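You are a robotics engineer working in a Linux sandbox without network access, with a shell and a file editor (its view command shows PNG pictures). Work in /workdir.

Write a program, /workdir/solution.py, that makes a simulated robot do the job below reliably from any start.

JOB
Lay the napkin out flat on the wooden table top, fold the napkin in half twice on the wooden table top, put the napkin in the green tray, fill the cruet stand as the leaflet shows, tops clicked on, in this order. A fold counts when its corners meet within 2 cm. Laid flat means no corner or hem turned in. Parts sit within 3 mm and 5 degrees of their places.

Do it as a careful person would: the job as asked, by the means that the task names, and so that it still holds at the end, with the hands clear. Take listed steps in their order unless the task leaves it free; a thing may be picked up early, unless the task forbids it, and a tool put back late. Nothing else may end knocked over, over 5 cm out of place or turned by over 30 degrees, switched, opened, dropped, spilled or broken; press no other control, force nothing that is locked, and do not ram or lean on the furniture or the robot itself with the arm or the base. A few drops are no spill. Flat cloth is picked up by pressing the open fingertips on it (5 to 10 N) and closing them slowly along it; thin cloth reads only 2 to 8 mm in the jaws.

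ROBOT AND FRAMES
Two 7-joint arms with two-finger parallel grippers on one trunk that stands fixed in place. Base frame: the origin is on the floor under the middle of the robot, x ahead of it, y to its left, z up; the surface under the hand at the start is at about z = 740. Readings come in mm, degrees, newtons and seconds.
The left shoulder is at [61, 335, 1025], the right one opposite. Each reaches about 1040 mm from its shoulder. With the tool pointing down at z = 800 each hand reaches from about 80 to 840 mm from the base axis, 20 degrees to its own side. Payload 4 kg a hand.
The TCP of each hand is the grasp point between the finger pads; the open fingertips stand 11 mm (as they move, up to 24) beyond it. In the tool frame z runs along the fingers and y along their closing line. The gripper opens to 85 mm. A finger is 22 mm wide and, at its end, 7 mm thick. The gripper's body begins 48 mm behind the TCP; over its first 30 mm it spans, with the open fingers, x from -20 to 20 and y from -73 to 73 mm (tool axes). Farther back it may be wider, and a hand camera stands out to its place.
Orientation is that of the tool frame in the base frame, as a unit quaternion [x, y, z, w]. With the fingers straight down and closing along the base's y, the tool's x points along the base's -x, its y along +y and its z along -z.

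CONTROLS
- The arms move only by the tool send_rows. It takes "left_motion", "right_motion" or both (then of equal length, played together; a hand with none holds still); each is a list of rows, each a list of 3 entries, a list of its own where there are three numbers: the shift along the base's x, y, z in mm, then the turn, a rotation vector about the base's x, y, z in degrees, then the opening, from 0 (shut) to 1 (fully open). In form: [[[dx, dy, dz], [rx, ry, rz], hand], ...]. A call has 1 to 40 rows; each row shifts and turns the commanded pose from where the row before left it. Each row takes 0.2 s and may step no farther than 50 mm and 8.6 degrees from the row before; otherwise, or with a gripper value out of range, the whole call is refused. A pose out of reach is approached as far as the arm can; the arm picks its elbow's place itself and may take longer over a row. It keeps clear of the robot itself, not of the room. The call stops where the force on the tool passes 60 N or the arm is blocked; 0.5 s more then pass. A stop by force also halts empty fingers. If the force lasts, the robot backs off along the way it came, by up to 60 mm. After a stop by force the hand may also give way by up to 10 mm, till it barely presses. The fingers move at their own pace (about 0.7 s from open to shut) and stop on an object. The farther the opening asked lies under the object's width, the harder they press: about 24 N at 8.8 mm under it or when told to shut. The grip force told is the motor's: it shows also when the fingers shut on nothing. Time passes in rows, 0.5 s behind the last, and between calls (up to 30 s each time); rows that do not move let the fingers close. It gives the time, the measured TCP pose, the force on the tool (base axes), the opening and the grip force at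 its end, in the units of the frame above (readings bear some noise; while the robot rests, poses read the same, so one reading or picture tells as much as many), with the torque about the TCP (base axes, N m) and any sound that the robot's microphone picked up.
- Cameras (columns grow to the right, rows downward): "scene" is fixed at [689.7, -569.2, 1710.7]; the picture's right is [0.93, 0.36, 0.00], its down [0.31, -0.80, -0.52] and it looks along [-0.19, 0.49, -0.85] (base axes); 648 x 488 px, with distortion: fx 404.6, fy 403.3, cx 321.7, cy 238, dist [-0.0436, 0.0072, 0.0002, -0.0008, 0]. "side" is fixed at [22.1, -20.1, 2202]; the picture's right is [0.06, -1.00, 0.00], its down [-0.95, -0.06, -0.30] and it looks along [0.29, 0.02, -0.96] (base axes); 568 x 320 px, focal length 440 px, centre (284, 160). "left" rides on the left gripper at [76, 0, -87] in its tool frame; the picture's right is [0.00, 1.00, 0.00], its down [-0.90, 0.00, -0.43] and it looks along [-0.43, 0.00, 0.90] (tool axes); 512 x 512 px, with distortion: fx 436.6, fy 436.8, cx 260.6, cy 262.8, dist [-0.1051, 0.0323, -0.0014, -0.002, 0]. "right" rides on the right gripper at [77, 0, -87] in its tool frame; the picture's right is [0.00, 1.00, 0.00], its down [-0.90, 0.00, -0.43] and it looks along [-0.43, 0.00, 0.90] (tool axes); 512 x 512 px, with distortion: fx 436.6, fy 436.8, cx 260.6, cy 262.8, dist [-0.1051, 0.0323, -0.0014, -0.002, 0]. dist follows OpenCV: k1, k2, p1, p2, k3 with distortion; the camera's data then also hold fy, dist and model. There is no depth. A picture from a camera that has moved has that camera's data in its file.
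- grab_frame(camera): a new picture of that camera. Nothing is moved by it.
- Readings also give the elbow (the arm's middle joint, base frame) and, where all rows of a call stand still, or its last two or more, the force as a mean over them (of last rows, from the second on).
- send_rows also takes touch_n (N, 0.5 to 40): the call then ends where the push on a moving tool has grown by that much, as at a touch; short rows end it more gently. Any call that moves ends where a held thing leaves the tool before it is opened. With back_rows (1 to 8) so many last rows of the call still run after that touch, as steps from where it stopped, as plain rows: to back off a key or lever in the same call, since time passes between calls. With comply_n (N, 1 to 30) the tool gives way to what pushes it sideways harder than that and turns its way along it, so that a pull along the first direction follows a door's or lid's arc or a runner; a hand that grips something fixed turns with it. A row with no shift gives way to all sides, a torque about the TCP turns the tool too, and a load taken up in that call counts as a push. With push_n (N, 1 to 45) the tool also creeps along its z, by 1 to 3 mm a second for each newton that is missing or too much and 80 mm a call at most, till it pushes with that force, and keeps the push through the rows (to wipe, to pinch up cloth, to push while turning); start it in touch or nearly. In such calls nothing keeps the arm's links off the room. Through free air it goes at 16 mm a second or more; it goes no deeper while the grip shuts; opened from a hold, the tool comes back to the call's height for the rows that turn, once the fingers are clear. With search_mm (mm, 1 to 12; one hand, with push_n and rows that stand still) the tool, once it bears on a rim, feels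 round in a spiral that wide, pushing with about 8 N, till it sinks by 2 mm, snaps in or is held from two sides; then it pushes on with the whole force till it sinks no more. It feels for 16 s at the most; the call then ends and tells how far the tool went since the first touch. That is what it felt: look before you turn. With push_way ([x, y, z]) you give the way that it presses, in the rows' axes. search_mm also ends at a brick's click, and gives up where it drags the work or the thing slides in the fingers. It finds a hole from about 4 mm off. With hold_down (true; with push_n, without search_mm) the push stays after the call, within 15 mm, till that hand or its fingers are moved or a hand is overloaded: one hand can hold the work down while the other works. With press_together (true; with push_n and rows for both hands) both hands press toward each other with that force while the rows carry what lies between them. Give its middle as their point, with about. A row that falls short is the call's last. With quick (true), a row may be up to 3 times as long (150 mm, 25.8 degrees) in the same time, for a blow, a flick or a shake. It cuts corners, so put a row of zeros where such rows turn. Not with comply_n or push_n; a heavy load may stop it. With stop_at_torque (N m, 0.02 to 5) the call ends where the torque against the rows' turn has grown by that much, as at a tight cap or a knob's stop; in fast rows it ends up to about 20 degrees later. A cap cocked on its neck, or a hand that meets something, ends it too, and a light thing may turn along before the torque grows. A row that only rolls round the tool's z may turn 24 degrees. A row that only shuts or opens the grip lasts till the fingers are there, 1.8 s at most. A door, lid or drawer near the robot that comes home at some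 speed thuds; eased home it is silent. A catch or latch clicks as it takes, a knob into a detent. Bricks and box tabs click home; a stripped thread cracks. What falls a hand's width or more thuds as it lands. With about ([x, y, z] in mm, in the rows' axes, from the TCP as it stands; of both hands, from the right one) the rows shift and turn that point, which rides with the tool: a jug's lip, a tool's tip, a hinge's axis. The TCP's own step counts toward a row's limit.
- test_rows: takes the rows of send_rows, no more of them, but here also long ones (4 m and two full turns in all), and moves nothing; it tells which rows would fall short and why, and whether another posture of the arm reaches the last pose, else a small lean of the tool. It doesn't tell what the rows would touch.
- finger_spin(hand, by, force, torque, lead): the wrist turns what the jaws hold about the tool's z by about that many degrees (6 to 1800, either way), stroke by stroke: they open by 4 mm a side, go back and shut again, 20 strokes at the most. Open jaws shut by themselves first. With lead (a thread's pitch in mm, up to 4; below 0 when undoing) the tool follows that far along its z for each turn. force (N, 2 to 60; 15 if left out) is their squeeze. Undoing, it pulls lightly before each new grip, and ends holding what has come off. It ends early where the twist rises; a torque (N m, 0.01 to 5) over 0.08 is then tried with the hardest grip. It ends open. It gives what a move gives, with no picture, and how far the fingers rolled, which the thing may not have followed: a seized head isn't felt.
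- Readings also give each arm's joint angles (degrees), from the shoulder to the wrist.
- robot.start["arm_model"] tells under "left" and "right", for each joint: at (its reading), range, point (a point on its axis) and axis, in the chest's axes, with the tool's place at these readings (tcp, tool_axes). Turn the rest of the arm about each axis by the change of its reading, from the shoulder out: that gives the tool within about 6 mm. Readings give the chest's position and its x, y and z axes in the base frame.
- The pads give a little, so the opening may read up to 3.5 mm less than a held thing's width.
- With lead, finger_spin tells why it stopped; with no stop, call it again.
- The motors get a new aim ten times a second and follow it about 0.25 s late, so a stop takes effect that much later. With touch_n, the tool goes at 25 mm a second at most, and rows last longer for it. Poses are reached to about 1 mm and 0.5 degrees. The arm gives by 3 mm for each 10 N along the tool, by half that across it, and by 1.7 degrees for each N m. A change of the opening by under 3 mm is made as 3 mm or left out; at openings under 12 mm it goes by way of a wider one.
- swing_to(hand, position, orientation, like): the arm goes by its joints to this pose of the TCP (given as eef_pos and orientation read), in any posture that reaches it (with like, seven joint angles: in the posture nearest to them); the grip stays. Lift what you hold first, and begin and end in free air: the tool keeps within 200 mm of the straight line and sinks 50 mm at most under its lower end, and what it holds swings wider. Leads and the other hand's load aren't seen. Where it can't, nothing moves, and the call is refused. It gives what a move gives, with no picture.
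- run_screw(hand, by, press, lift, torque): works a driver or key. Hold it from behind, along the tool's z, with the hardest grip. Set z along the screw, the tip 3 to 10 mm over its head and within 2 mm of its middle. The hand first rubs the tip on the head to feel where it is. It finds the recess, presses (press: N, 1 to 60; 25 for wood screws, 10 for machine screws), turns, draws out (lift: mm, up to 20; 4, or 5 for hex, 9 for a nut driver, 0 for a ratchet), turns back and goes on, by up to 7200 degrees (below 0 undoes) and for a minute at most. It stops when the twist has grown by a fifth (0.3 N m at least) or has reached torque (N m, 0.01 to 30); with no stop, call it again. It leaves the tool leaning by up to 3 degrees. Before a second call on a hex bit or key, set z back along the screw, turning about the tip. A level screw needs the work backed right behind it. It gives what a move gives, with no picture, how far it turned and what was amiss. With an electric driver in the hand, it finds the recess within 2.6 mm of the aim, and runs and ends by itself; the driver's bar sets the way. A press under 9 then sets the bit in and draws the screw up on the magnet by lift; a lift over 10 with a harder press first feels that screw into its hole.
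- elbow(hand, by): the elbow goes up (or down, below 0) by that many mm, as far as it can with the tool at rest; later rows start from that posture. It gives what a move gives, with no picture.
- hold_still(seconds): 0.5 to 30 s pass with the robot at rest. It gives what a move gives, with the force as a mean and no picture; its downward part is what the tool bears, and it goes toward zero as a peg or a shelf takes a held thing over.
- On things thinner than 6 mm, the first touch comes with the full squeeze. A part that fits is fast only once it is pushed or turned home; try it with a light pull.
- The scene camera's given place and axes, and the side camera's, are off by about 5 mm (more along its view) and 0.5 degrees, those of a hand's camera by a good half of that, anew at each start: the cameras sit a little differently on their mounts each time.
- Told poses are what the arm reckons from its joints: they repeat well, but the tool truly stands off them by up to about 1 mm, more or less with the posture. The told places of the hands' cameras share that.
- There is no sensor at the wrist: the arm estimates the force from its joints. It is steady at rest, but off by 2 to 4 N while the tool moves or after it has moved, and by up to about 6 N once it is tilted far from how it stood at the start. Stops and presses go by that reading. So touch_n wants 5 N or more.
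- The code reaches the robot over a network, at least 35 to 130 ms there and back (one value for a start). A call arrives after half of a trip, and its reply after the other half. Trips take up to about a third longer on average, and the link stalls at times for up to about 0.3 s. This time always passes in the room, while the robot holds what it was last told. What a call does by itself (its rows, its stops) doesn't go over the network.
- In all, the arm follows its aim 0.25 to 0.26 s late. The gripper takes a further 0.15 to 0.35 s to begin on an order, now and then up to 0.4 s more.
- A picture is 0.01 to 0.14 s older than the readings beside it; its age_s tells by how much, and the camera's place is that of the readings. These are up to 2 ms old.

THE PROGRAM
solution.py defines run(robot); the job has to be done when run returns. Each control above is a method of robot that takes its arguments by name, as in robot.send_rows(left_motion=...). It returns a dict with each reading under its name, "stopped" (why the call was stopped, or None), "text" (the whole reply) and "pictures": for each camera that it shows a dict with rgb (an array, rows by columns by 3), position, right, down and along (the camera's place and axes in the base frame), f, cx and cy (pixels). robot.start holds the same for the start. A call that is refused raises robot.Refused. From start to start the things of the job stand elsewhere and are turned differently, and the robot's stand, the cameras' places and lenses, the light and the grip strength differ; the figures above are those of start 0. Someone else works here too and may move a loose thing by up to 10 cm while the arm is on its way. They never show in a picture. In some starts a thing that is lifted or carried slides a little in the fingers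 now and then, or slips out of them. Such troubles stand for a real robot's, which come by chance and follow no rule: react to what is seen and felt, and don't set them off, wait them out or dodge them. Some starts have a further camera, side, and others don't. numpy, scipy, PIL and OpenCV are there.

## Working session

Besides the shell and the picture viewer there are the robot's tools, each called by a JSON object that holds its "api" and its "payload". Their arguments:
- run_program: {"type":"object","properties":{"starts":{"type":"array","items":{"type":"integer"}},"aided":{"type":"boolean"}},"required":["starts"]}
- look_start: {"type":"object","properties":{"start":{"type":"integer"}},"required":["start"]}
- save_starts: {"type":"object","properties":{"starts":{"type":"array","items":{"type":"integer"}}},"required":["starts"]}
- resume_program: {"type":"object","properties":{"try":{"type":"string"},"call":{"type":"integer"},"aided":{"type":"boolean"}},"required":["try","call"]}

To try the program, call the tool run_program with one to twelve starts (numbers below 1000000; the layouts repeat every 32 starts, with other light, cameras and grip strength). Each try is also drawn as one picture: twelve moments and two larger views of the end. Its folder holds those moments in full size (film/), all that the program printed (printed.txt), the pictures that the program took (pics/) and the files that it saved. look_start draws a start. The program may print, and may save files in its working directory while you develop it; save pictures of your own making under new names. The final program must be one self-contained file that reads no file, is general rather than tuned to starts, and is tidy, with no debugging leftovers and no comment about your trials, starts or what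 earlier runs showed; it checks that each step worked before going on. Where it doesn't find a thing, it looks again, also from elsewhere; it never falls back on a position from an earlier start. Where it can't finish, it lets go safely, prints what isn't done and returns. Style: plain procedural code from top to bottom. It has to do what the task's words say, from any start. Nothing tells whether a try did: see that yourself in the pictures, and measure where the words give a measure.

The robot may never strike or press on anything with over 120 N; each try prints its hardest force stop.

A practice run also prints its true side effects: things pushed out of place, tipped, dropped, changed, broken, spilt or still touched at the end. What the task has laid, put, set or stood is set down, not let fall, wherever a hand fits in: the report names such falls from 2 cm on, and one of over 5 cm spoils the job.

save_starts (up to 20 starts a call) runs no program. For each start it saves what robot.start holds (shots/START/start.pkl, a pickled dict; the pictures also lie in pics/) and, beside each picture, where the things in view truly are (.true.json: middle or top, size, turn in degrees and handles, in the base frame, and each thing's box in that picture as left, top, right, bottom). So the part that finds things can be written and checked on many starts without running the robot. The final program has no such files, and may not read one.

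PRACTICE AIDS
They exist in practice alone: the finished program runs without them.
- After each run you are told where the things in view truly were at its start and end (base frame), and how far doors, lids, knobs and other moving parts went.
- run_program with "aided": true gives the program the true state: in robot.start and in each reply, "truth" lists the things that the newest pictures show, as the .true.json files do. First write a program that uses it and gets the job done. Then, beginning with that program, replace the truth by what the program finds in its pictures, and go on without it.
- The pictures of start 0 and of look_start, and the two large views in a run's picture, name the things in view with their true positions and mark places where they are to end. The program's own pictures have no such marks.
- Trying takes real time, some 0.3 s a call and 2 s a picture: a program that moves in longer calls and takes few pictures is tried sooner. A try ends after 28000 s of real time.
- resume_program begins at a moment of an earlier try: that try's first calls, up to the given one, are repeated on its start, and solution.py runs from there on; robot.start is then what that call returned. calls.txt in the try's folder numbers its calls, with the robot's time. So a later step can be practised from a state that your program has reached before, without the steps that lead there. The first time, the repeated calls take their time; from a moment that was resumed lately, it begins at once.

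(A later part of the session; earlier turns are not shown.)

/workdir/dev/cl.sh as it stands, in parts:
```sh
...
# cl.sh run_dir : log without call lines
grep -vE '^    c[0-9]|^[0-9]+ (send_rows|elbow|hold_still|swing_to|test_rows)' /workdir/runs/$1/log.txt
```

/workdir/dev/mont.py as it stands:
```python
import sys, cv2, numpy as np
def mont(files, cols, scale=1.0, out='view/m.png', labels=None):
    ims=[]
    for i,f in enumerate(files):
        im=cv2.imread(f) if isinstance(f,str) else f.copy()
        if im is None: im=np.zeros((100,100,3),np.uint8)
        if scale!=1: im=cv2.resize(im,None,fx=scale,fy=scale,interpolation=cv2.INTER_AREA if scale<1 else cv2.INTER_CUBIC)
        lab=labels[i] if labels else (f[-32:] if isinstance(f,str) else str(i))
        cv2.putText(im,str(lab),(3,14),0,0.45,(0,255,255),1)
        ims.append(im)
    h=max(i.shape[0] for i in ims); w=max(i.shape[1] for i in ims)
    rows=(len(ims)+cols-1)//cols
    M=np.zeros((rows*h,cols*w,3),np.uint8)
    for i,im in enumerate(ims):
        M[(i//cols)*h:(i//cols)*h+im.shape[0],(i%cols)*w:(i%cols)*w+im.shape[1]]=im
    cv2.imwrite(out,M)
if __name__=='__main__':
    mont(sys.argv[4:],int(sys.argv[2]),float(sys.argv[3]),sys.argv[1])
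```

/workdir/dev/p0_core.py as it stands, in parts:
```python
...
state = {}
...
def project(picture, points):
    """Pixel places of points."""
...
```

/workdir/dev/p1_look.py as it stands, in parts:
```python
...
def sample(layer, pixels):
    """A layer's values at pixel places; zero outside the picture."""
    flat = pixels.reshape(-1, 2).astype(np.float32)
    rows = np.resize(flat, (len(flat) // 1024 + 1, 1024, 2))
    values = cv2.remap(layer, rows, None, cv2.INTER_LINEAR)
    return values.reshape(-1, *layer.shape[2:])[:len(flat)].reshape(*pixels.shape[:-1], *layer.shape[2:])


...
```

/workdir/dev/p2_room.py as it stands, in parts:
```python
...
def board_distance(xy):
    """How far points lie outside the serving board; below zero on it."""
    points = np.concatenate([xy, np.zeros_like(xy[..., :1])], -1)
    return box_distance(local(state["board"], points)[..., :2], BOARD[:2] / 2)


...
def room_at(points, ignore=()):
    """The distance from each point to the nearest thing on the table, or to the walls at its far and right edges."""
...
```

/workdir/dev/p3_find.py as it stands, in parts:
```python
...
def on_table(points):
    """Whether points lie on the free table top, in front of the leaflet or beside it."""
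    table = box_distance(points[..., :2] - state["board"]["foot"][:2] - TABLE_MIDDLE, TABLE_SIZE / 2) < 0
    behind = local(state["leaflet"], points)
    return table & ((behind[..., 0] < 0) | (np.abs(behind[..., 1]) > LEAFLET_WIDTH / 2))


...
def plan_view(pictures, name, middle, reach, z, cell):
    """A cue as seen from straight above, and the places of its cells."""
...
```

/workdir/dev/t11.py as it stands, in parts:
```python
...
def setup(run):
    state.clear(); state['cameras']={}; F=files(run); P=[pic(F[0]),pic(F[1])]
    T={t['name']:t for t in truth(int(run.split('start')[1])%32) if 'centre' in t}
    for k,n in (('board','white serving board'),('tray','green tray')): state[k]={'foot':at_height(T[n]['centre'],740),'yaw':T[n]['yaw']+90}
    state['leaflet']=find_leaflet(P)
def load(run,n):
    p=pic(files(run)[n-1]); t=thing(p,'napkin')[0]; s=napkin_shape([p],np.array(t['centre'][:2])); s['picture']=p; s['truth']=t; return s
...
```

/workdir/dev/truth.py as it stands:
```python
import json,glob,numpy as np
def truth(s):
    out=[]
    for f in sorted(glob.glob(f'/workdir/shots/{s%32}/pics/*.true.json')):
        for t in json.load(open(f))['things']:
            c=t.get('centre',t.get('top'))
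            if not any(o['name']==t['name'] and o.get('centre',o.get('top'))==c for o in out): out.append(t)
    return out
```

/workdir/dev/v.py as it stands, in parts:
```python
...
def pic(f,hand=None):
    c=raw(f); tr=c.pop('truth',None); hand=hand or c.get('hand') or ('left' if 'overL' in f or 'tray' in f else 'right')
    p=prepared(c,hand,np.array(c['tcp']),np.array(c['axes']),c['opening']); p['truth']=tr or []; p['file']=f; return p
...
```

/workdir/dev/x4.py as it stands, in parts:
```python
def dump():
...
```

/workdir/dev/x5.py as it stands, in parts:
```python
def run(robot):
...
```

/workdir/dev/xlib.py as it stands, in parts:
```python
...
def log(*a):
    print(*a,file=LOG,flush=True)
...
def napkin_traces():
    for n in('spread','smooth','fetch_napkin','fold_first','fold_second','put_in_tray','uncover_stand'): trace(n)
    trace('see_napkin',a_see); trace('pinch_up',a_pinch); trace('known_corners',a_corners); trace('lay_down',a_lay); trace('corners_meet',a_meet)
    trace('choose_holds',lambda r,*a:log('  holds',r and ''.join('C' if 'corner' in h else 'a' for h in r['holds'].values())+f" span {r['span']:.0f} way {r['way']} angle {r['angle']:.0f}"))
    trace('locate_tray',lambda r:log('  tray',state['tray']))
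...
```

View /workdir/view/a.png

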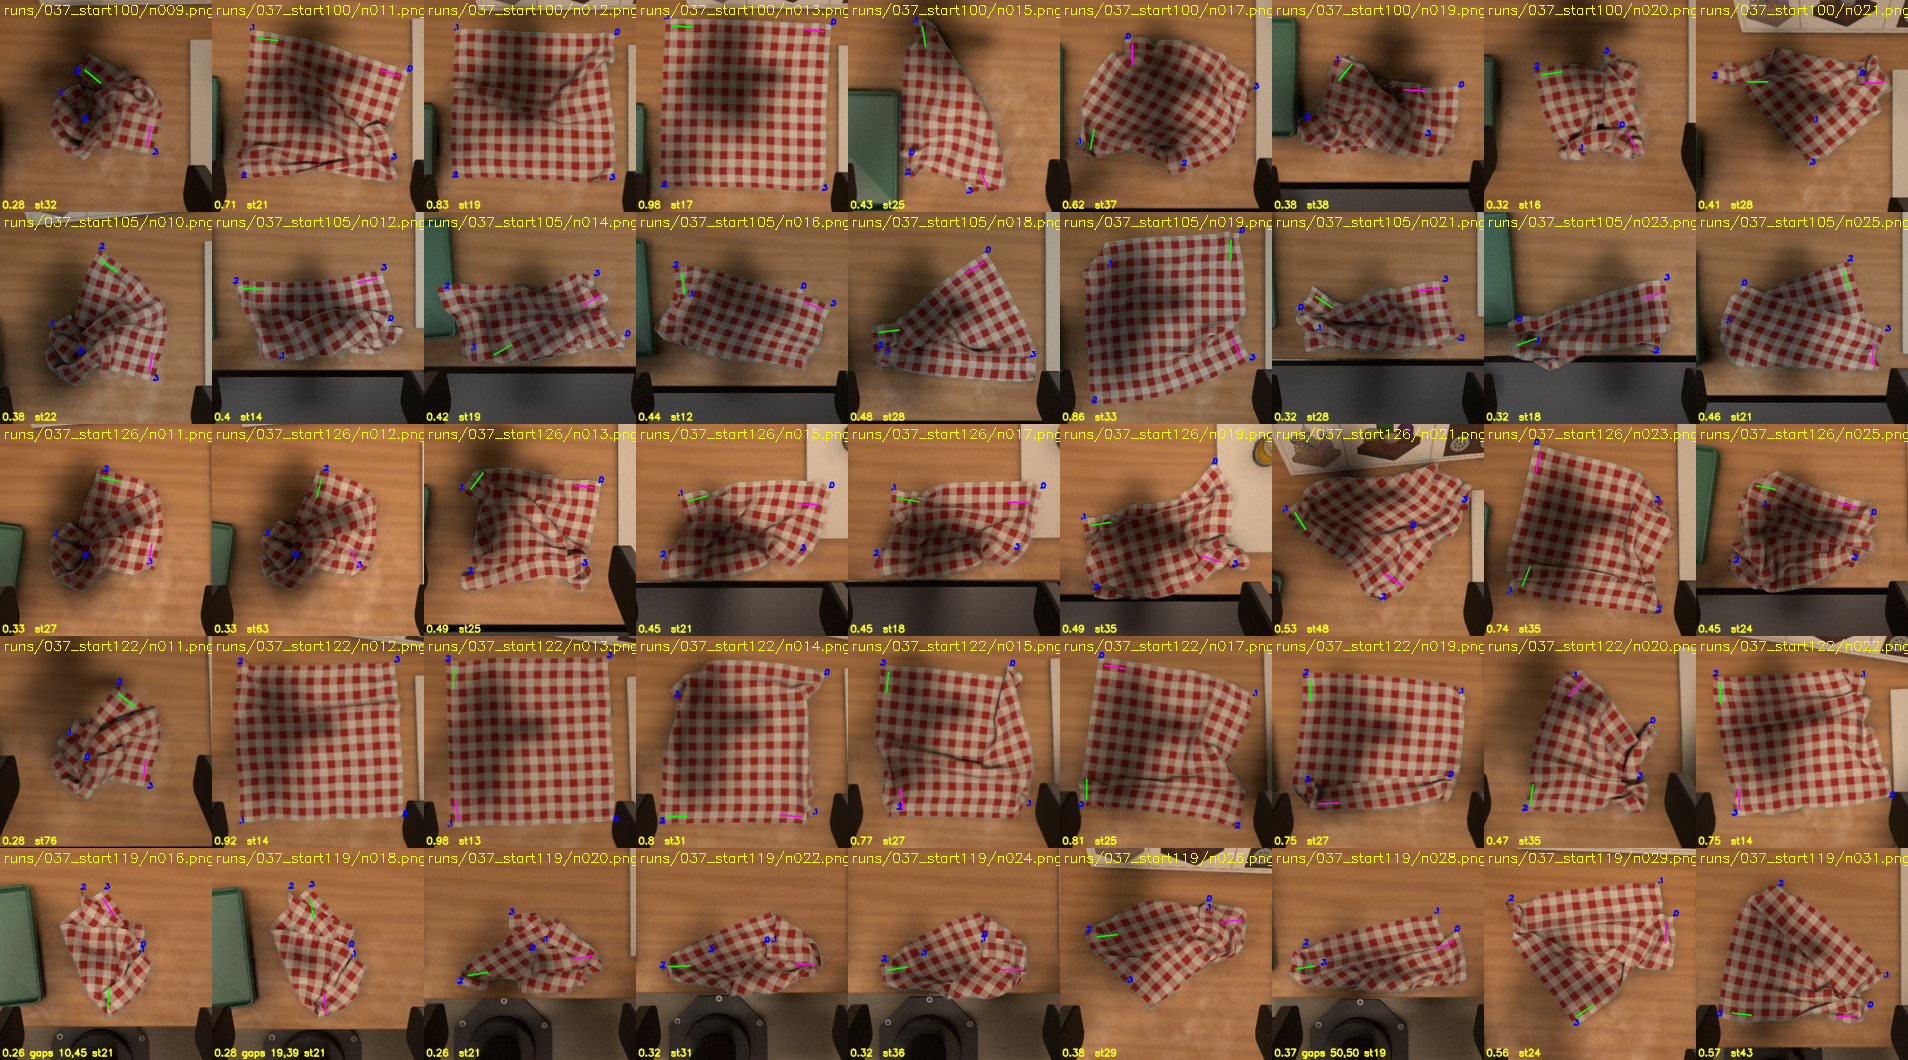

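```bash
cd /workdir && python3 dev/mont.py view/a.png 4 1.0 runs/037_start107/n016.png runs/037_start107/n018.png runs/037_start109/n023.png runs/037_start109/n025.png runs/037_start112/n034.png runs/037_start112/n036.png runs/037_start112/n040.png runs/037_start113/n020.png
```

```text
(no output)
```

View /workdir/view/a.png

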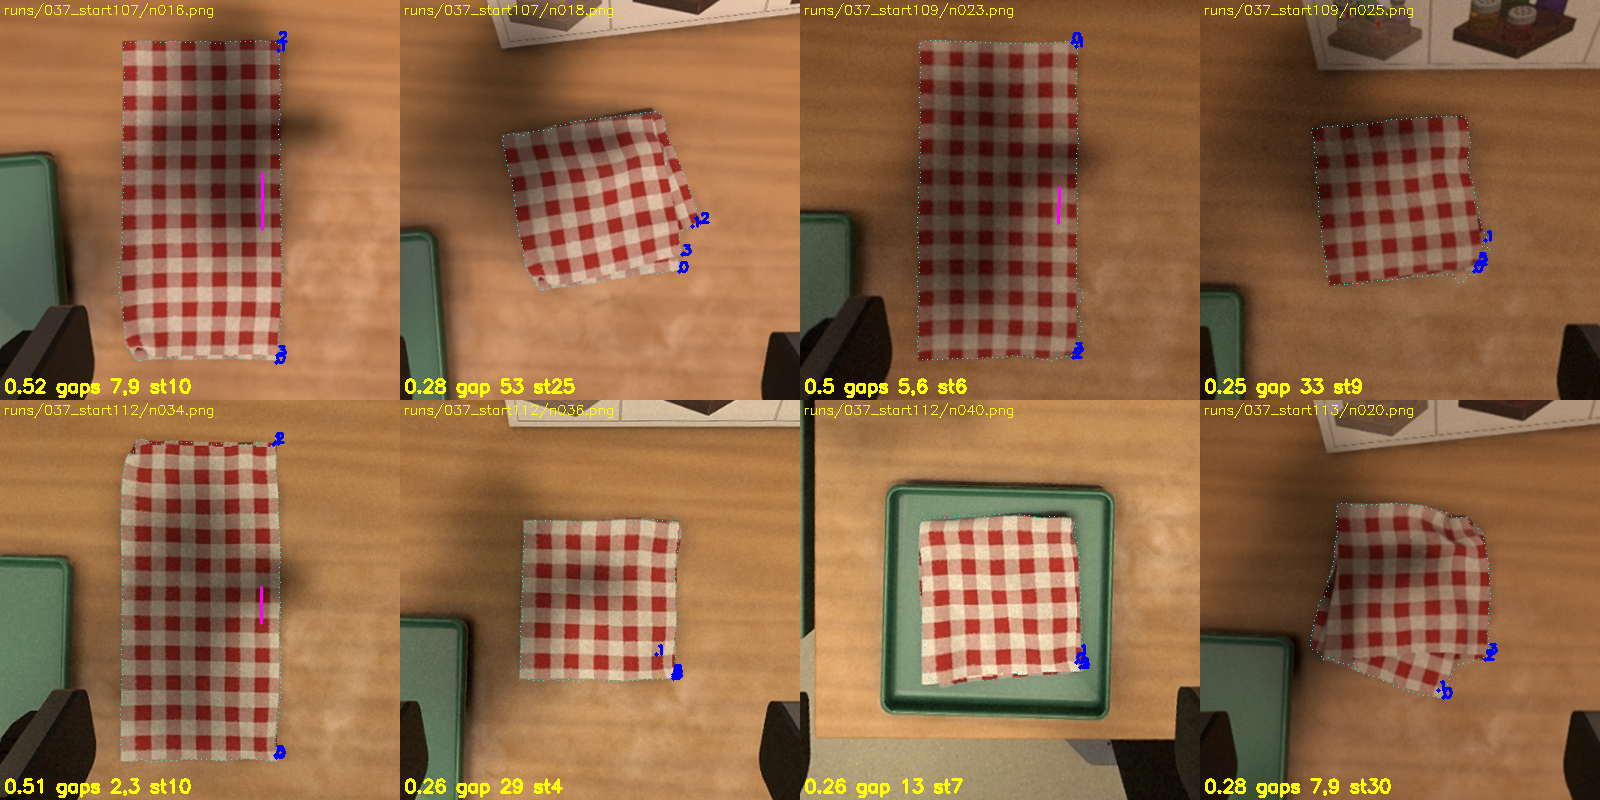

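```bash
cd /workdir
python3 - <<'E'
import re,glob,subprocess
F=[]
for d in sorted(glob.glob('/workdir/runs/037_*')):
    L=[l.strip() for l in open(d+'/log.txt') if l.strip().startswith(('SEE','smooth','holds','fold_first'))]
    for a,b,c in zip(L,L[1:],L[2:]):
        if a.startswith('smooth') and b.startswith('SEE') and not (c.startswith('smooth') and L[L.index(c)+1].startswith('SEE')): F.append(d+'/'+b.split()[1])
print(len(F)); subprocess.run(['python3','dev/mont.py','view/a.png','5','0.95']+[f.replace('/workdir/','') for f in F[:20]])
E
```

```text
15
```

View /workdir/view/a.png

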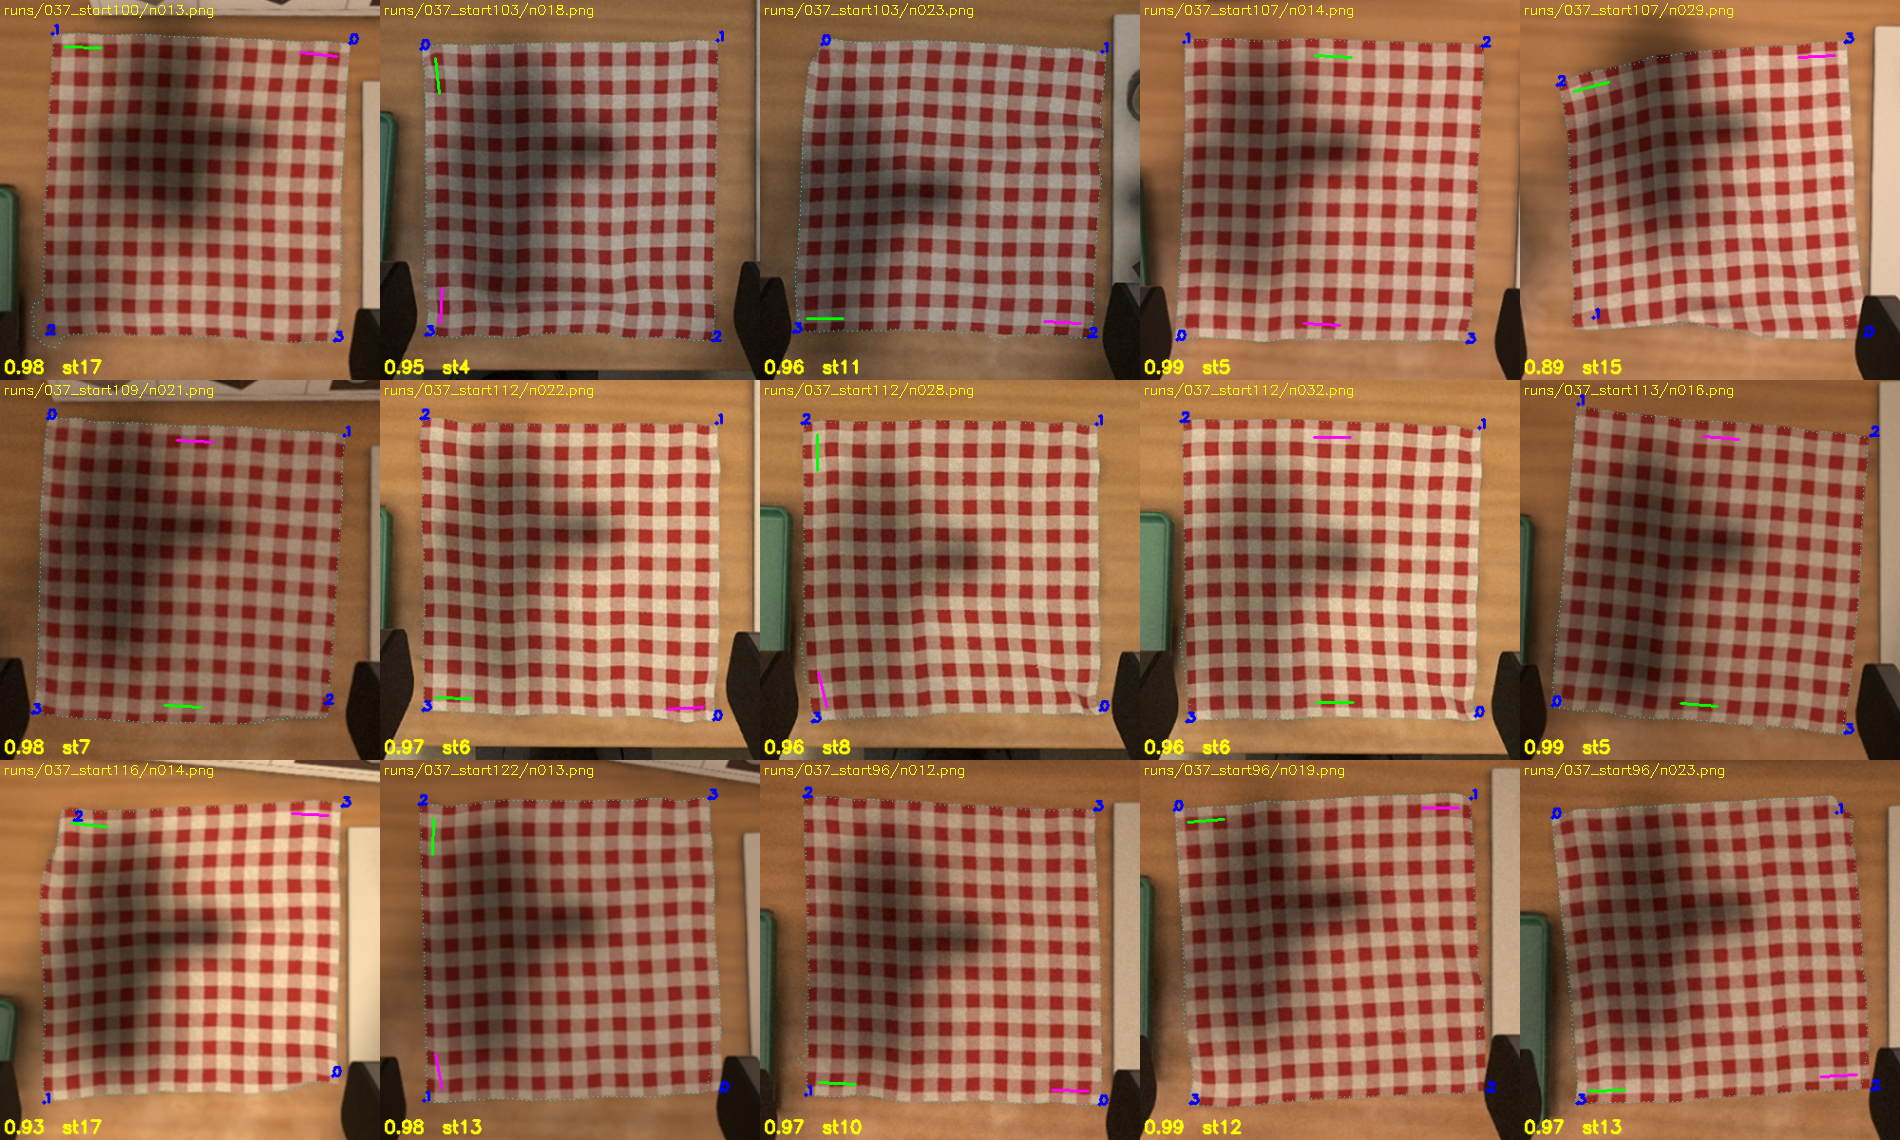

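```bash
cd /workdir && cat dev/p4_survey.py; grep -n "def plan_view" -A14 dev/p3_find.py; grep -n "def on_table" -A10 dev/p*.py; cat dev/v.py
```

```text
# ---------------------------------------------------------------- keeping track of things

# The least score at which a thing counts as seen.
SURE = {"cruet": 0.4, "shaker": 0.42, "top": 0.62, "pourer": 0.5, "stand": 0.16}
# Places over the table, from the board's middle, from which the right camera looks for things.
VIEWPOINTS = [(40, -220), (40, 120), (-90, -60), (190, -120), (-90, -330), (20, 330), (190, -380)]
REST = {"left": np.array([480.0, 400.0, 1050.0]), "right": np.array([480.0, -430.0, 1050.0])}


def rest(hand):
    state["grip"][hand] = FULL_OPENING
    travel(hand, REST[hand], tool_axes(0.0))
    if reading(hand, "joint angles")[1] < 0 and position(hand)[2] > 1000:
        pose = {"position": REST[hand].tolist(), "orientation": Rotation.from_matrix(tool_axes(0.0)).as_quat().tolist()}
        state["reply"] = state["robot"].swing_to(hand=hand, **pose, like=[0, 20, 0, 80, 0, 80, 0])


def view_from(hand, xy, away=490.0, yaw=None):
    """A picture of a place on the table, from as nearly straight above as the arm allows."""
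    state["grip"][hand] = FULL_OPENING
    outward = direction(bearing(hand, xy))
    for tilt in sorted(range(-45, 46, 5), key=abs):
        camera = at_height(xy + outward * away * np.sin(np.radians(tilt)), TABLE + away * np.cos(np.radians(tilt)))
        pose = looking_down(camera, heading(outward) if yaw is None else yaw, -outward * tilt)
        if comfortable(hand, *pose) and hand_room([pose], FULL_OPENING) > 20 and not travel(hand, *pose):
            break
    return look(hand)


def look_closely(point, yaw, ignore=(), load=None):
    """A picture of a point from the nearest that has room, with the camera on the side `yaw` if it can be."""
    poses = []
    for swing in sorted(range(-180, 180, 30), key=abs):
        for away in (170, 230):
            axes = tool_axes(yaw + swing)
            for _ in range(3):
                axes = eased("right", point - axes @ [-40, 0, away], axes)[1]
            pose = point - axes @ [-40, 0, away], axes
            if comfortable("right", *pose):
                poses.append((min(hand_room([pose], state["grip"]["right"], ignore, load), 20), pose))
    for _, pose in sorted(poses, key=lambda entry: -entry[0])[:6]:
        stopped = travel("right", *pose, ignore=ignore, load=load)
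        if stopped != OUT_OF_REACH:
            if stopped and load is not None:
                raise Lost
            return look("right")
    raise Unfinished("a thing lies out of the right hand's reach")


def sightings(pictures, name):
    """The places where the pictures show a loose part of this name's kind, the surest first."""
    places = [middle_of(name)[:2]] if name in state else []
    places += [place for picture in pictures for place in likely_places(picture, name)]
    avoid = [(state["stand"]["foot"], STAND[0] / 2)] if "stand" in state else []
    found = []
    for part in find_part(pictures, name, places, avoid):
        part["middle"] = part["foot"] + part["axis"] * MIDDLE[KINDS[name]]
        if part["score"] > SURE[KINDS[name]] and all(distance(part["middle"], other["middle"]) > 16 for other in found):
            found.append(part)
    return found


def twin_of(name):
    return next((other for other in KINDS if other != name and KINDS[other] == KINDS[name] and name.split()[1] == other.split()[1]
                 and KINDS[name] in ("top", "pourer")), None)


def note_parts(pictures):
    """Notes where the pictures show the parts that are still loose."""
    loose = [name for name in KINDS if name not in state["placed"]]
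    for name in loose:
        twins = [other for other in loose if other in (name, twin_of(name))]
        if name == twins[0]:
            found = sightings(pictures, name)
            for other in twins:
                state.pop(other, None)
            state.update(zip(twins, found))


def note_stand(stand):
    """Keeps the count of the wells as the stand is seen anew."""
    if "stand" in state:
        stand["yaw"] = state["stand"]["yaw"] + wrap(stand["yaw"] - state["stand"]["yaw"], 90)
    state["stand"] = stand
    for name in state["placed"]:
        state[name] = {"foot": seat_of(name), "axis": UP}


def survey(wanted=(), pictures=()):
    """Looks over the table, and on from other places as long as a wanted thing is missing."""
    pictures = list(pictures)
    for count, offset in enumerate(VIEWPOINTS, 1):
        pictures.append(view_from("right", state["board"]["foot"][:2] + offset))
        if count >= 2:
            stand = search_stand(pictures)
            if stand["score"] > SURE["stand"]:
                note_stand(stand)
            note_parts(pictures)
            if all(name in state for name in wanted):
                return pictures
    raise Unfinished("not found: " + ", ".join(name for name in wanted if name not in state))


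def first_look():
    """Finds the board, the tray and the leaflet from high above, then all the loose things."""
    follow(path_to({"left": (np.array([450.0, 200.0, 1200.0]), tool_axes(bearing("left", [450, 200]))),
                    "right": (np.array([450.0, -450.0, 1200.0]), tool_axes(bearing("right", [450, -450])))}))
    for hand in HANDS:
        raise_elbow(hand)
    pictures = []
    for x, left, right in ((570, 130, -500), (600, 230, -380), (570, 40, -600)):
        follow(path_to({"left": looking_down(np.array([x, left, 1400.0])), "right": looking_down(np.array([x, right, 1400.0]))}))
        pictures += [look(hand) for hand in HANDS]
        state["board"] = find_patch(pictures, "grey", BOARD, TABLE + BOARD[2], np.array([500, -375]), 200, (-4, 0, 4))
        near = state["board"]["foot"][:2] + [-80, 610]
        state["tray"] = find_patch(pictures, "tray", TRAY, TABLE + TRAY[2] - 2, near, 150, range(-30, 31, 5))
        state["leaflet"] = find_leaflet(pictures)
        if all(state[name]["score"] > 0.45 for name in ("board", "tray", "leaflet")):
            break
    else:
        raise Unfinished("the board, the tray or the leaflet was not found")
    rest("left")
    survey((), pictures)


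def locate(name, yaw):
    """Fixes the place of a loose part from close by; searches for it if it is no longer where it was."""
    state["grip"]["right"] = FULL_OPENING
    for _ in range(5):
        if name not in state:
            survey([name])
        expected, twin = middle_of(name), twin_of(name)
        found = sightings([look_closely(expected, yaw)], name)
        if twin in state and len(found) == 1 and distance(found[0]["middle"], middle_of(twin)) < 12 < distance(found[0]["middle"], expected):
            found = []
        if not found:
            del state[name]
            continue
        found.sort(key=lambda part: distance(part["middle"], expected))
        state[name] = found[0]
        if len(found) > 1 and twin and twin not in state["placed"]:
            state[twin] = found[1]
        if distance(found[0]["middle"], expected) < 35:
            return
    raise Unfinished(f"the {name} was not found")


def locate_stand(yaw, ignore=(), load=None):
    """Fixes the stand's place from close by; with a load in the hand it only notes a clear change."""
    for _ in range(4):
        expected = state["stand"]
        pictures = [look_closely(expected["foot"] + UP * (STAND[2] + 40 * bool(state["placed"])), yaw, ignore, load)]
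        stand = find_stand(pictures, grid_about(expected["foot"], 8, 4, expected["yaw"] + np.arange(-4, 5, 4)))
        wider = find_stand(pictures, grid_about(expected["foot"], 112, 7, range(0, 90, 9))) if stand["score"] < 0.22 else stand
        if wider["score"] > max(stand["score"] + 0.05, SURE["stand"]):
            note_stand(wider)
        elif stand["score"] > SURE["stand"] or load is not None:
            if load is None:
                note_stand(stand)
            return
        else:
            survey()
            yaw += 60
    raise Unfinished("the stand was not found")
183:def plan_view(pictures, name, middle, reach, z, cell):
184-    """A cue as seen from straight above, and the places of its cells."""
185-    offsets = np.arange(-reach, reach + 1, cell)
186-    places = np.stack(np.meshgrid(middle[0] + offsets, middle[1] + offsets, [z], indexing="ij"), -1)[:, :, 0]
187-    pixels = [project(picture, places) for picture in pictures]
188-    clear = [sample(picture["clear"], pixel) for picture, pixel in zip(pictures, pixels)]
189-    total = sum(sample(softened(picture, name, 1.0), pixel) * seen for picture, pixel, seen in zip(pictures, pixels, clear))
190-    return total / (sum(clear) + 1e-3), places
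191-
192-
193-def find_patch(pictures, colour, size, z, near, reach, yaws):
194-    """A level rectangle of one colour on the wood, within reach of a point."""
195-    layer, places = plan_view(pictures, colour, near, reach + 250, z, 5)
196-    inner, outer = (ndimage.uniform_filter(layer, (size[:2] + margin) // 5) for margin in (0, 60))
197-    fit = (2.2 * inner - 1.5 * outer) * (np.abs(places[..., :2] - near).max(-1) <= reach)
dev/p3_find.py:88:def on_table(points):
dev/p3_find.py-89-    """Whether points lie on the free table top, in front of the leaflet or beside it."""
dev/p3_find.py-90-    table = box_distance(points[..., :2] - state["board"]["foot"][:2] - TABLE_MIDDLE, TABLE_SIZE / 2) < 0
dev/p3_find.py-91-    behind = local(state["leaflet"], points)
dev/p3_find.py-92-    return table & ((behind[..., 0] < 0) | (np.abs(behind[..., 1]) > LEAFLET_WIDTH / 2))
dev/p3_find.py-93-
dev/p3_find.py-94-
dev/p3_find.py-95-def likely_places(picture, name):
dev/p3_find.py-96-    """Places on the table where the cue of a part is strongest."""
dev/p3_find.py-97-    kind = KINDS[name]
dev/p3_find.py-98-    size = int(radius_of(name) * picture["f"] / (picture["position"][2] - TABLE)) | 1
import glob,json,numpy as np,cv2,sys,time
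src=''.join(open(f).read() for f in sorted(glob.glob('/workdir/dev/p[0-8]*.py')))
exec(src,globals())
RUNS=sorted({p.split('/')[-1] for p in glob.glob('/workdir/runs/020_*')},key=lambda r:int(r.split('start')[1]))
def raw(f):
    c=json.load(open(f[:-4]+'.json')); c['rgb']=cv2.imread(f)[:,:,::-1].copy(); return c
def pic(f,hand=None):
    c=raw(f); tr=c.pop('truth',None); hand=hand or c.get('hand') or ('left' if 'overL' in f or 'tray' in f else 'right')
    p=prepared(c,hand,np.array(c['tcp']),np.array(c['axes']),c['opening']); p['truth']=tr or []; p['file']=f; return p
def files(run,tag=''): return sorted(glob.glob(f'/workdir/runs/{run}/x*{tag}*.png'))
def begin(run):
    state.clear(); state['cameras']={}
    return [pic(f) for f in files(run,'over')]
def thing(p,name): return [t for t in p['truth'] if t['name']==name]
def crop(p,centre,half=40,scale=4,marks=(),gain=1.0):
    u,v=project(p,centre); h=int(half); M=np.array([[scale,0,-(u-h)*scale],[0,scale,-(v-h)*scale]],float)
    im=cv2.warpAffine(np.clip(p['rgb'][:,:,::-1]*gain,0,255).astype(np.uint8),M,(2*h*scale,2*h*scale),flags=cv2.INTER_CUBIC)
    for pts,col in marks:
        for q in project(p,np.asarray(pts,float).reshape(-1,3)): cv2.circle(im,tuple(np.round(M@[*q,1]).astype(int).tolist()),1,col,-1)
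    return im
from mont import mont
from truth import truth
np.set_printoptions(suppress=True,linewidth=170,precision=1)
def tr0(run,name): return [t for t in truth(int(run.split('start')[1])) if t['name']==name]
def fixtures(P):
    b=state['board']=find_patch(P,'grey',BOARD,748,np.array([500,-375]),160,[-4,0,4])
    state['tray']=find_patch(P,'tray',TRAY,760,b['foot'][:2]+[-80,610],120,range(-20,21,5)); state['leaflet']=find_leaflet(P)
```

```bash
cd /workdir && cat > dev/t12.py <<'E'
exec(open('/workdir/dev/t11.py').read().split("if __name__")[0])
import pickle,os,re
def dataset(tag):
    f=f'/workdir/view/ds_{tag}.pkl'
    if os.path.exists(f): return pickle.load(open(f,'rb'))
    D={}
    for d in sorted(glob.glob(f'/workdir/runs/{tag}_*')):
        run=d.split('/')[-1]; setup(run); D[run]=({k:v for k,v in state.items()},[int(x[-7:-4]) for x in sorted(glob.glob(d+'/n[0-9]*.png'))])
    pickle.dump(D,open(f,'wb')); return D
def each(tag,cond=lambda t:True):
    for run,(st,ns) in dataset(tag).items():
        state.clear(); state.update(st)
        for n in ns:
            f=glob.glob(f'/workdir/runs/{run}/x{n:03d}*.png')[0]; T=[t for t in json.load(open(f[:-4]+'.json'))['truth'] if t['name']=='napkin']
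            if T and cond(T[0]): yield run,n,pic(f),T[0]
if __name__=='__main__':
    for run,n,p,t in each('037',lambda t:t['lies_open']>=0.95):
        C=np.array(t['own_corners']); p['t1']=p['tint'][...,1].copy(); T1,P=plan_view([p],'t1',C.mean(0),260,741,1); cl=sample(p['clear'],project(p,P))>0.99
        hull=cv2.convexHull((C[:,:2]-P[0,0,:2])[:,::-1].astype(np.int32)); m=np.zeros(T1.shape,np.uint8); cv2.fillConvexPoly(m,hull,1)
        d=ndimage.distance_transform_edt(m==0); i=ndimage.distance_transform_edt(m)
        ring=(d>5)&(d<20)&cl&on_table(P)&(board_distance(P[...,:2])>3)&(room_at(P)>5)
        print(run[9:],n,'cloth',(np.percentile(T1[(i>4)&(i<25)&cl],[1,50,99])*100).round(),'wood',(np.percentile(T1[ring],[0.2,2,50,99])*100).round(),'cam',p['position'].round(),'tilt',np.degrees(np.arccos(-p['along'][2])).round())
E
python3 dev/t12.py
```

```text
100 13 cloth [-29. -26. -18.] wood [-18. -15.  -1.  10.] cam [ 476.  -10. 1225.] tilt 5.0
103 18 cloth [-31. -28. -18.] wood [-13.  -9.  -2.   7.] cam [ 523. -176. 1231.] tilt 0.0
103 21 cloth [-31. -28. -18.] wood [-29. -26.  -4.   7.] cam [ 524. -175. 1231.] tilt 0.0
103 23 cloth [-32. -28. -18.] wood [-29. -28.  -4.   8.] cam [ 516. -160. 1229.] tilt 5.0
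107 14 cloth [-27. -25. -21.] wood [-13.  -9.   3.  12.] cam [ 483.   43. 1225.] tilt 0.0
109 19 cloth [-30. -27. -19.] wood [-29. -28.   2.  12.] cam [ 449.  -19. 1232.] tilt 0.0
109 21 cloth [-29. -27. -20.] wood [-29. -28.   3.  12.] cam [ 448.  -22. 1232.] tilt 0.0
112 21 cloth [-28. -25. -19.] wood [-14.  -7.   2.  11.] cam [ 466.  -20. 1232.] tilt 0.0
112 22 cloth [-28. -25. -14.] wood [-9. -6.  3. 10.] cam [ 465.  -20. 1232.] tilt 0.0
112 26 cloth [-28. -26. -19.] wood [-16. -10.   3.  11.] cam [ 443.   -0. 1232.] tilt 0.0
112 28 cloth [-28. -26. -19.] wood [-17.  -9.   4.  12.] cam [ 445.    1. 1231.] tilt 0.0
112 30 cloth [-29. -25. -20.] wood [-15.  -6.   3.  11.] cam [ 447.    3. 1233.] tilt 0.0
112 32 cloth [-28. -26. -20.] wood [-9. -5.  4. 11.] cam [ 450.    1. 1232.] tilt 0.0
113 16 cloth [-28. -26. -15.] wood [-12. -10.  -0.  11.] cam [ 384. -135. 1235.] tilt 0.0
113 35 cloth [-28. -26.  -2.] wood [-27. -26.  -1.  11.] cam [ 393. -100. 1234.] tilt 0.0
122 13 cloth [-29. -27. -20.] wood [-10.  -9.   2.  10.] cam [ 433.  -66. 1232.] tilt 0.0
96 12 cloth [-28. -25. -18.] wood [-14. -12.   2.  14.] cam [ 457.   14. 1224.] tilt 0.0
96 19 cloth [-28. -25. -18.] wood [-18. -13.   0.  12.] cam [ 457.   15. 1225.] tilt 0.0
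96 21 cloth [-28. -25. -19.] wood [-26. -25.  -4.  13.] cam [ 456.   14. 1225.] tilt 0.0
96 23 cloth [-27. -25. -18.] wood [-26. -25.  -3.  13.] cam [ 480.   24. 1224.] tilt 0.0
```

```bash
cd /workdir && python3 - <<'E'
import re,glob,subprocess
F=[]
for d in sorted(glob.glob('/workdir/runs/037_*')):
    L=[l.strip() for l in open(d+'/log.txt')]
    for i,l in enumerate(L):
        if l.startswith('pinch 38') and ' o0.' in l:
            see=[x for x in L[:i] if x.startswith('SEE')][-1].split()[1]; c=[x for x in L[:i] if re.match(r'c\d+ t',x)][-3:]
            print(d[-8:],see,l); print('    ',c[1][:100],'\n    ',c[2][:100]); F.append(d.replace('/workdir/','')+'/'+see)
subprocess.run(['python3','dev/mont.py','view/a.png','5','0.9']+F[:15])
E
```

```text
start107 n022.png pinch 38 l yaw -31 lean 0 o2.0 r yaw 8 lean 0 o0.0
     c243 t434 l[333.5 186.7 765.8] F[-1. -0.  6.] o2.0 r[368.3 -72.7 766.4] F[3. 0. 6.] o0.0 {'push_n':  
     c244 t435 l[332.8 187.  775.6] F[-1. -0.  0.] o2.0 r[367.9 -72.8 775.1] F[ 2.  1. -0.] o0.0   the he
start109 n015.png pinch 38 l yaw -14 lean 0 o0.0 r yaw 1 lean 0 o2.4
     c122 t199 l[586.7  76.3 764.6] F[-2.  1.  8.] o37.9 r[ 586.2 -133.5  764.1] F[-2. -2.  8.] o37.9 {'p 
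     c123 t207 l[588.5  77.1 765.6] F[-1.  1.  8.] o0.0 r[ 587.3 -134.3  765.4] F[ 0. -1.  6.] o2.4 {'pus
start112 n028.png pinch 38 l yaw -89 lean 0 o2.0 r yaw -75 lean 0 o0.0
     c271 t445 l[587.5 140.8 763.9] F[-1.  0.  8.] o38.4 r[337.2 136.5 763.7] F[-3. -2.  9.] o38.4 {'push 
     c272 t447 l[587.  140.5 765.3] F[-3. -1.  7.] o2.0 r[337.6 136.8 764.7] F[-1.  0.  8.] o0.0 {'push_n
start113 n022.png pinch 38 l yaw -1 lean 0 o2.4 r yaw -101 lean 0 o0.0
     c206 t379 l[570.8 -24.  765. ] F[-1.  1.  9.] o38.8 r[423.4 -92.4 765.3] F[ 1. -0.  7.] o38.4 {'push 
     c207 t384 l[570.4 -25.8 767. ] F[-1. -0.  7.] o2.4 r[424.4 -92.  766.5] F[ 4. -1.  7.] o0.0 {'push_n
start113 n024.png pinch 38 l yaw -9 lean 0 o3.2 r yaw -100 lean 0 o0.0
     c222 t406 l[572.7 -30.8 764.8] F[-2. -0.  8.] o38.4 r[419.9 -87.5 764.9] F[ 1. -1.  8.] o38.8 {'push 
     c223 t414 l[572.9 -32.4 766.3] F[-3. -1.  7.] o3.2 r[420.9 -87.  766.4] F[2. 0. 7.] o0.0 {'push_n': 
start116 n014.png pinch 38 l yaw -6 lean 0 o0.8 r yaw -4 lean 6 o2.0
     c133 t221 l[602.2 -39.6 764.4] F[-0.  0.  8.] o38.5 r[ 611.5 -271.2  764.7] F[-2.  0.  8.] o38.5 {'p 
     c134 t225 l[603.7 -38.  765.9] F[2. 0. 7.] o0.8 r[ 611.9 -272.2  766.1] F[-1. -1.  7.] o2.0 {'push_n
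start116 n016.png pinch 38 l yaw 67 lean 0 o0.0 r yaw 93 lean 0 o2.0
     c171 t303 l[ 305.4 -265.9  764.4] F[0. 1. 8.] o38.0 r[ 558.3 -268.1  763.8] F[-3. -0.  9.] o38.8 {'p 
     c172 t310 l[ 305.9 -266.8  765.6] F[-0. -0.  7.] o0.0 r[ 557.3 -267.6  765.1] F[-3.  0.  7.] o2.0 {'
start116 n021.png pinch 38 l yaw 1 lean 0 o0.8 r yaw 4 lean 2 o2.0
     c244 t454 l[309.7 -38.9 764.7] F[-1.  0.  8.] o38.0 r[ 300.1 -253.7  763.9] F[-1. -0.  8.] o38.5 {'p 
     c245 t462 l[310.5 -38.5 766.4] F[0. 0. 7.] o1.2 r[ 299.9 -253.7  765.4] F[-1. -1.  7.] o2.0 {'push_n
start119 n016.png pinch 38 l yaw 86 lean 0 o3.6 r yaw 124 lean 0 o0.7
     c107 t152 l[378.6 -27.8 766.9] F[-0.  1.  8.] o38.3 r[550.2 -27.2 764.7] F[-1. -2. 10.] o38.9 {'push 
     c108 t159 l[378.2 -27.7 767.5] F[0. 1. 7.] o6.8 r[550.6 -27.  766.1] F[ 0. -0.  7.] o1.3 {'push_n': 
start119 n022.png pinch 38 l yaw 1 lean 0 o0.7 r yaw 1 lean 0 o2.9
     c165 t272 l[374.5   6.8 765.2] F[ 1. -0.  7.] o38.3 r[ 379.1 -228.4  770.4] F[-0.  1.  7.] o38.3 {'p 
     c166 t285 l[375.    7.7 766.7] F[1. 2. 7.] o0.7 r[ 378.9 -229.1  766.9] F[ 0. -2.  6.] o7.9 {'push_n
start126 n011.png pinch 38 l yaw -12 lean 0 o0.0 r yaw -99 lean 0 o2.1
     c78 t105 l[524.2 -25.  765.1] F[-1.  2.  8.] o38.5 r[385.4 -96.2 764.1] F[-1.  0.  9.] o38.0 {'push_ 
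     c79 t108 l[525.1 -23.9 766.3] F[0. 0. 8.] o0.0 r[385.7 -95.9 765.6] F[-2.  0.  6.] o2.1 {'push_n': 7
start126 n015.png pinch 38 l yaw 16 lean 0 o0.0 r yaw -3 lean 0 o2.1
     c132 t205 l[329.7  -7.3 765.2] F[-0.  1.  5.] o38.5 r[ 319.5 -215.9  771.6] F[-0. -0.  8.] o38.7 {'p 
     c133 t208 l[329.5  -8.7 766. ] F[ 0. -0.  8.] o0.0 r[ 319.8 -213.7  773.5] F[1. 2. 7.] o2.1 {'push_n
_start96 n015.png pinch 38 l yaw 77 lean 0 o0.0 r yaw 98 lean 0 o1.9
     c160 t274 l[ 341.9 -118.3  763.6] F[-2.  2.  9.] o38.9 r[578.5 -94.7 763.5] F[-2.  0.  8.] o38.9 {'p 
     c161 t281 l[ 342.7 -118.1  764.9] F[-1.  1.  8.] o0.0 r[577.9 -94.3 765. ] F[-0.  2.  7.] o1.9 {'pus
_start96 n024.png pinch 38 l yaw -1 lean 0 o0.0 r yaw -1 lean 0 o1.9
     c318 t586 l[325.7  98.8 763.9] F[-2.  0.  9.] o38.9 r[ 326.6 -106.2  763.7] F[1. 1. 7.] o38.3 {'push 
     c319 t594 l[325.9  99.1 765.9] F[-0.  1.  7.] o0.0 r[ 326.4 -106.   765.2] F[1. 1. 8.] o1.9 {'push_n
```

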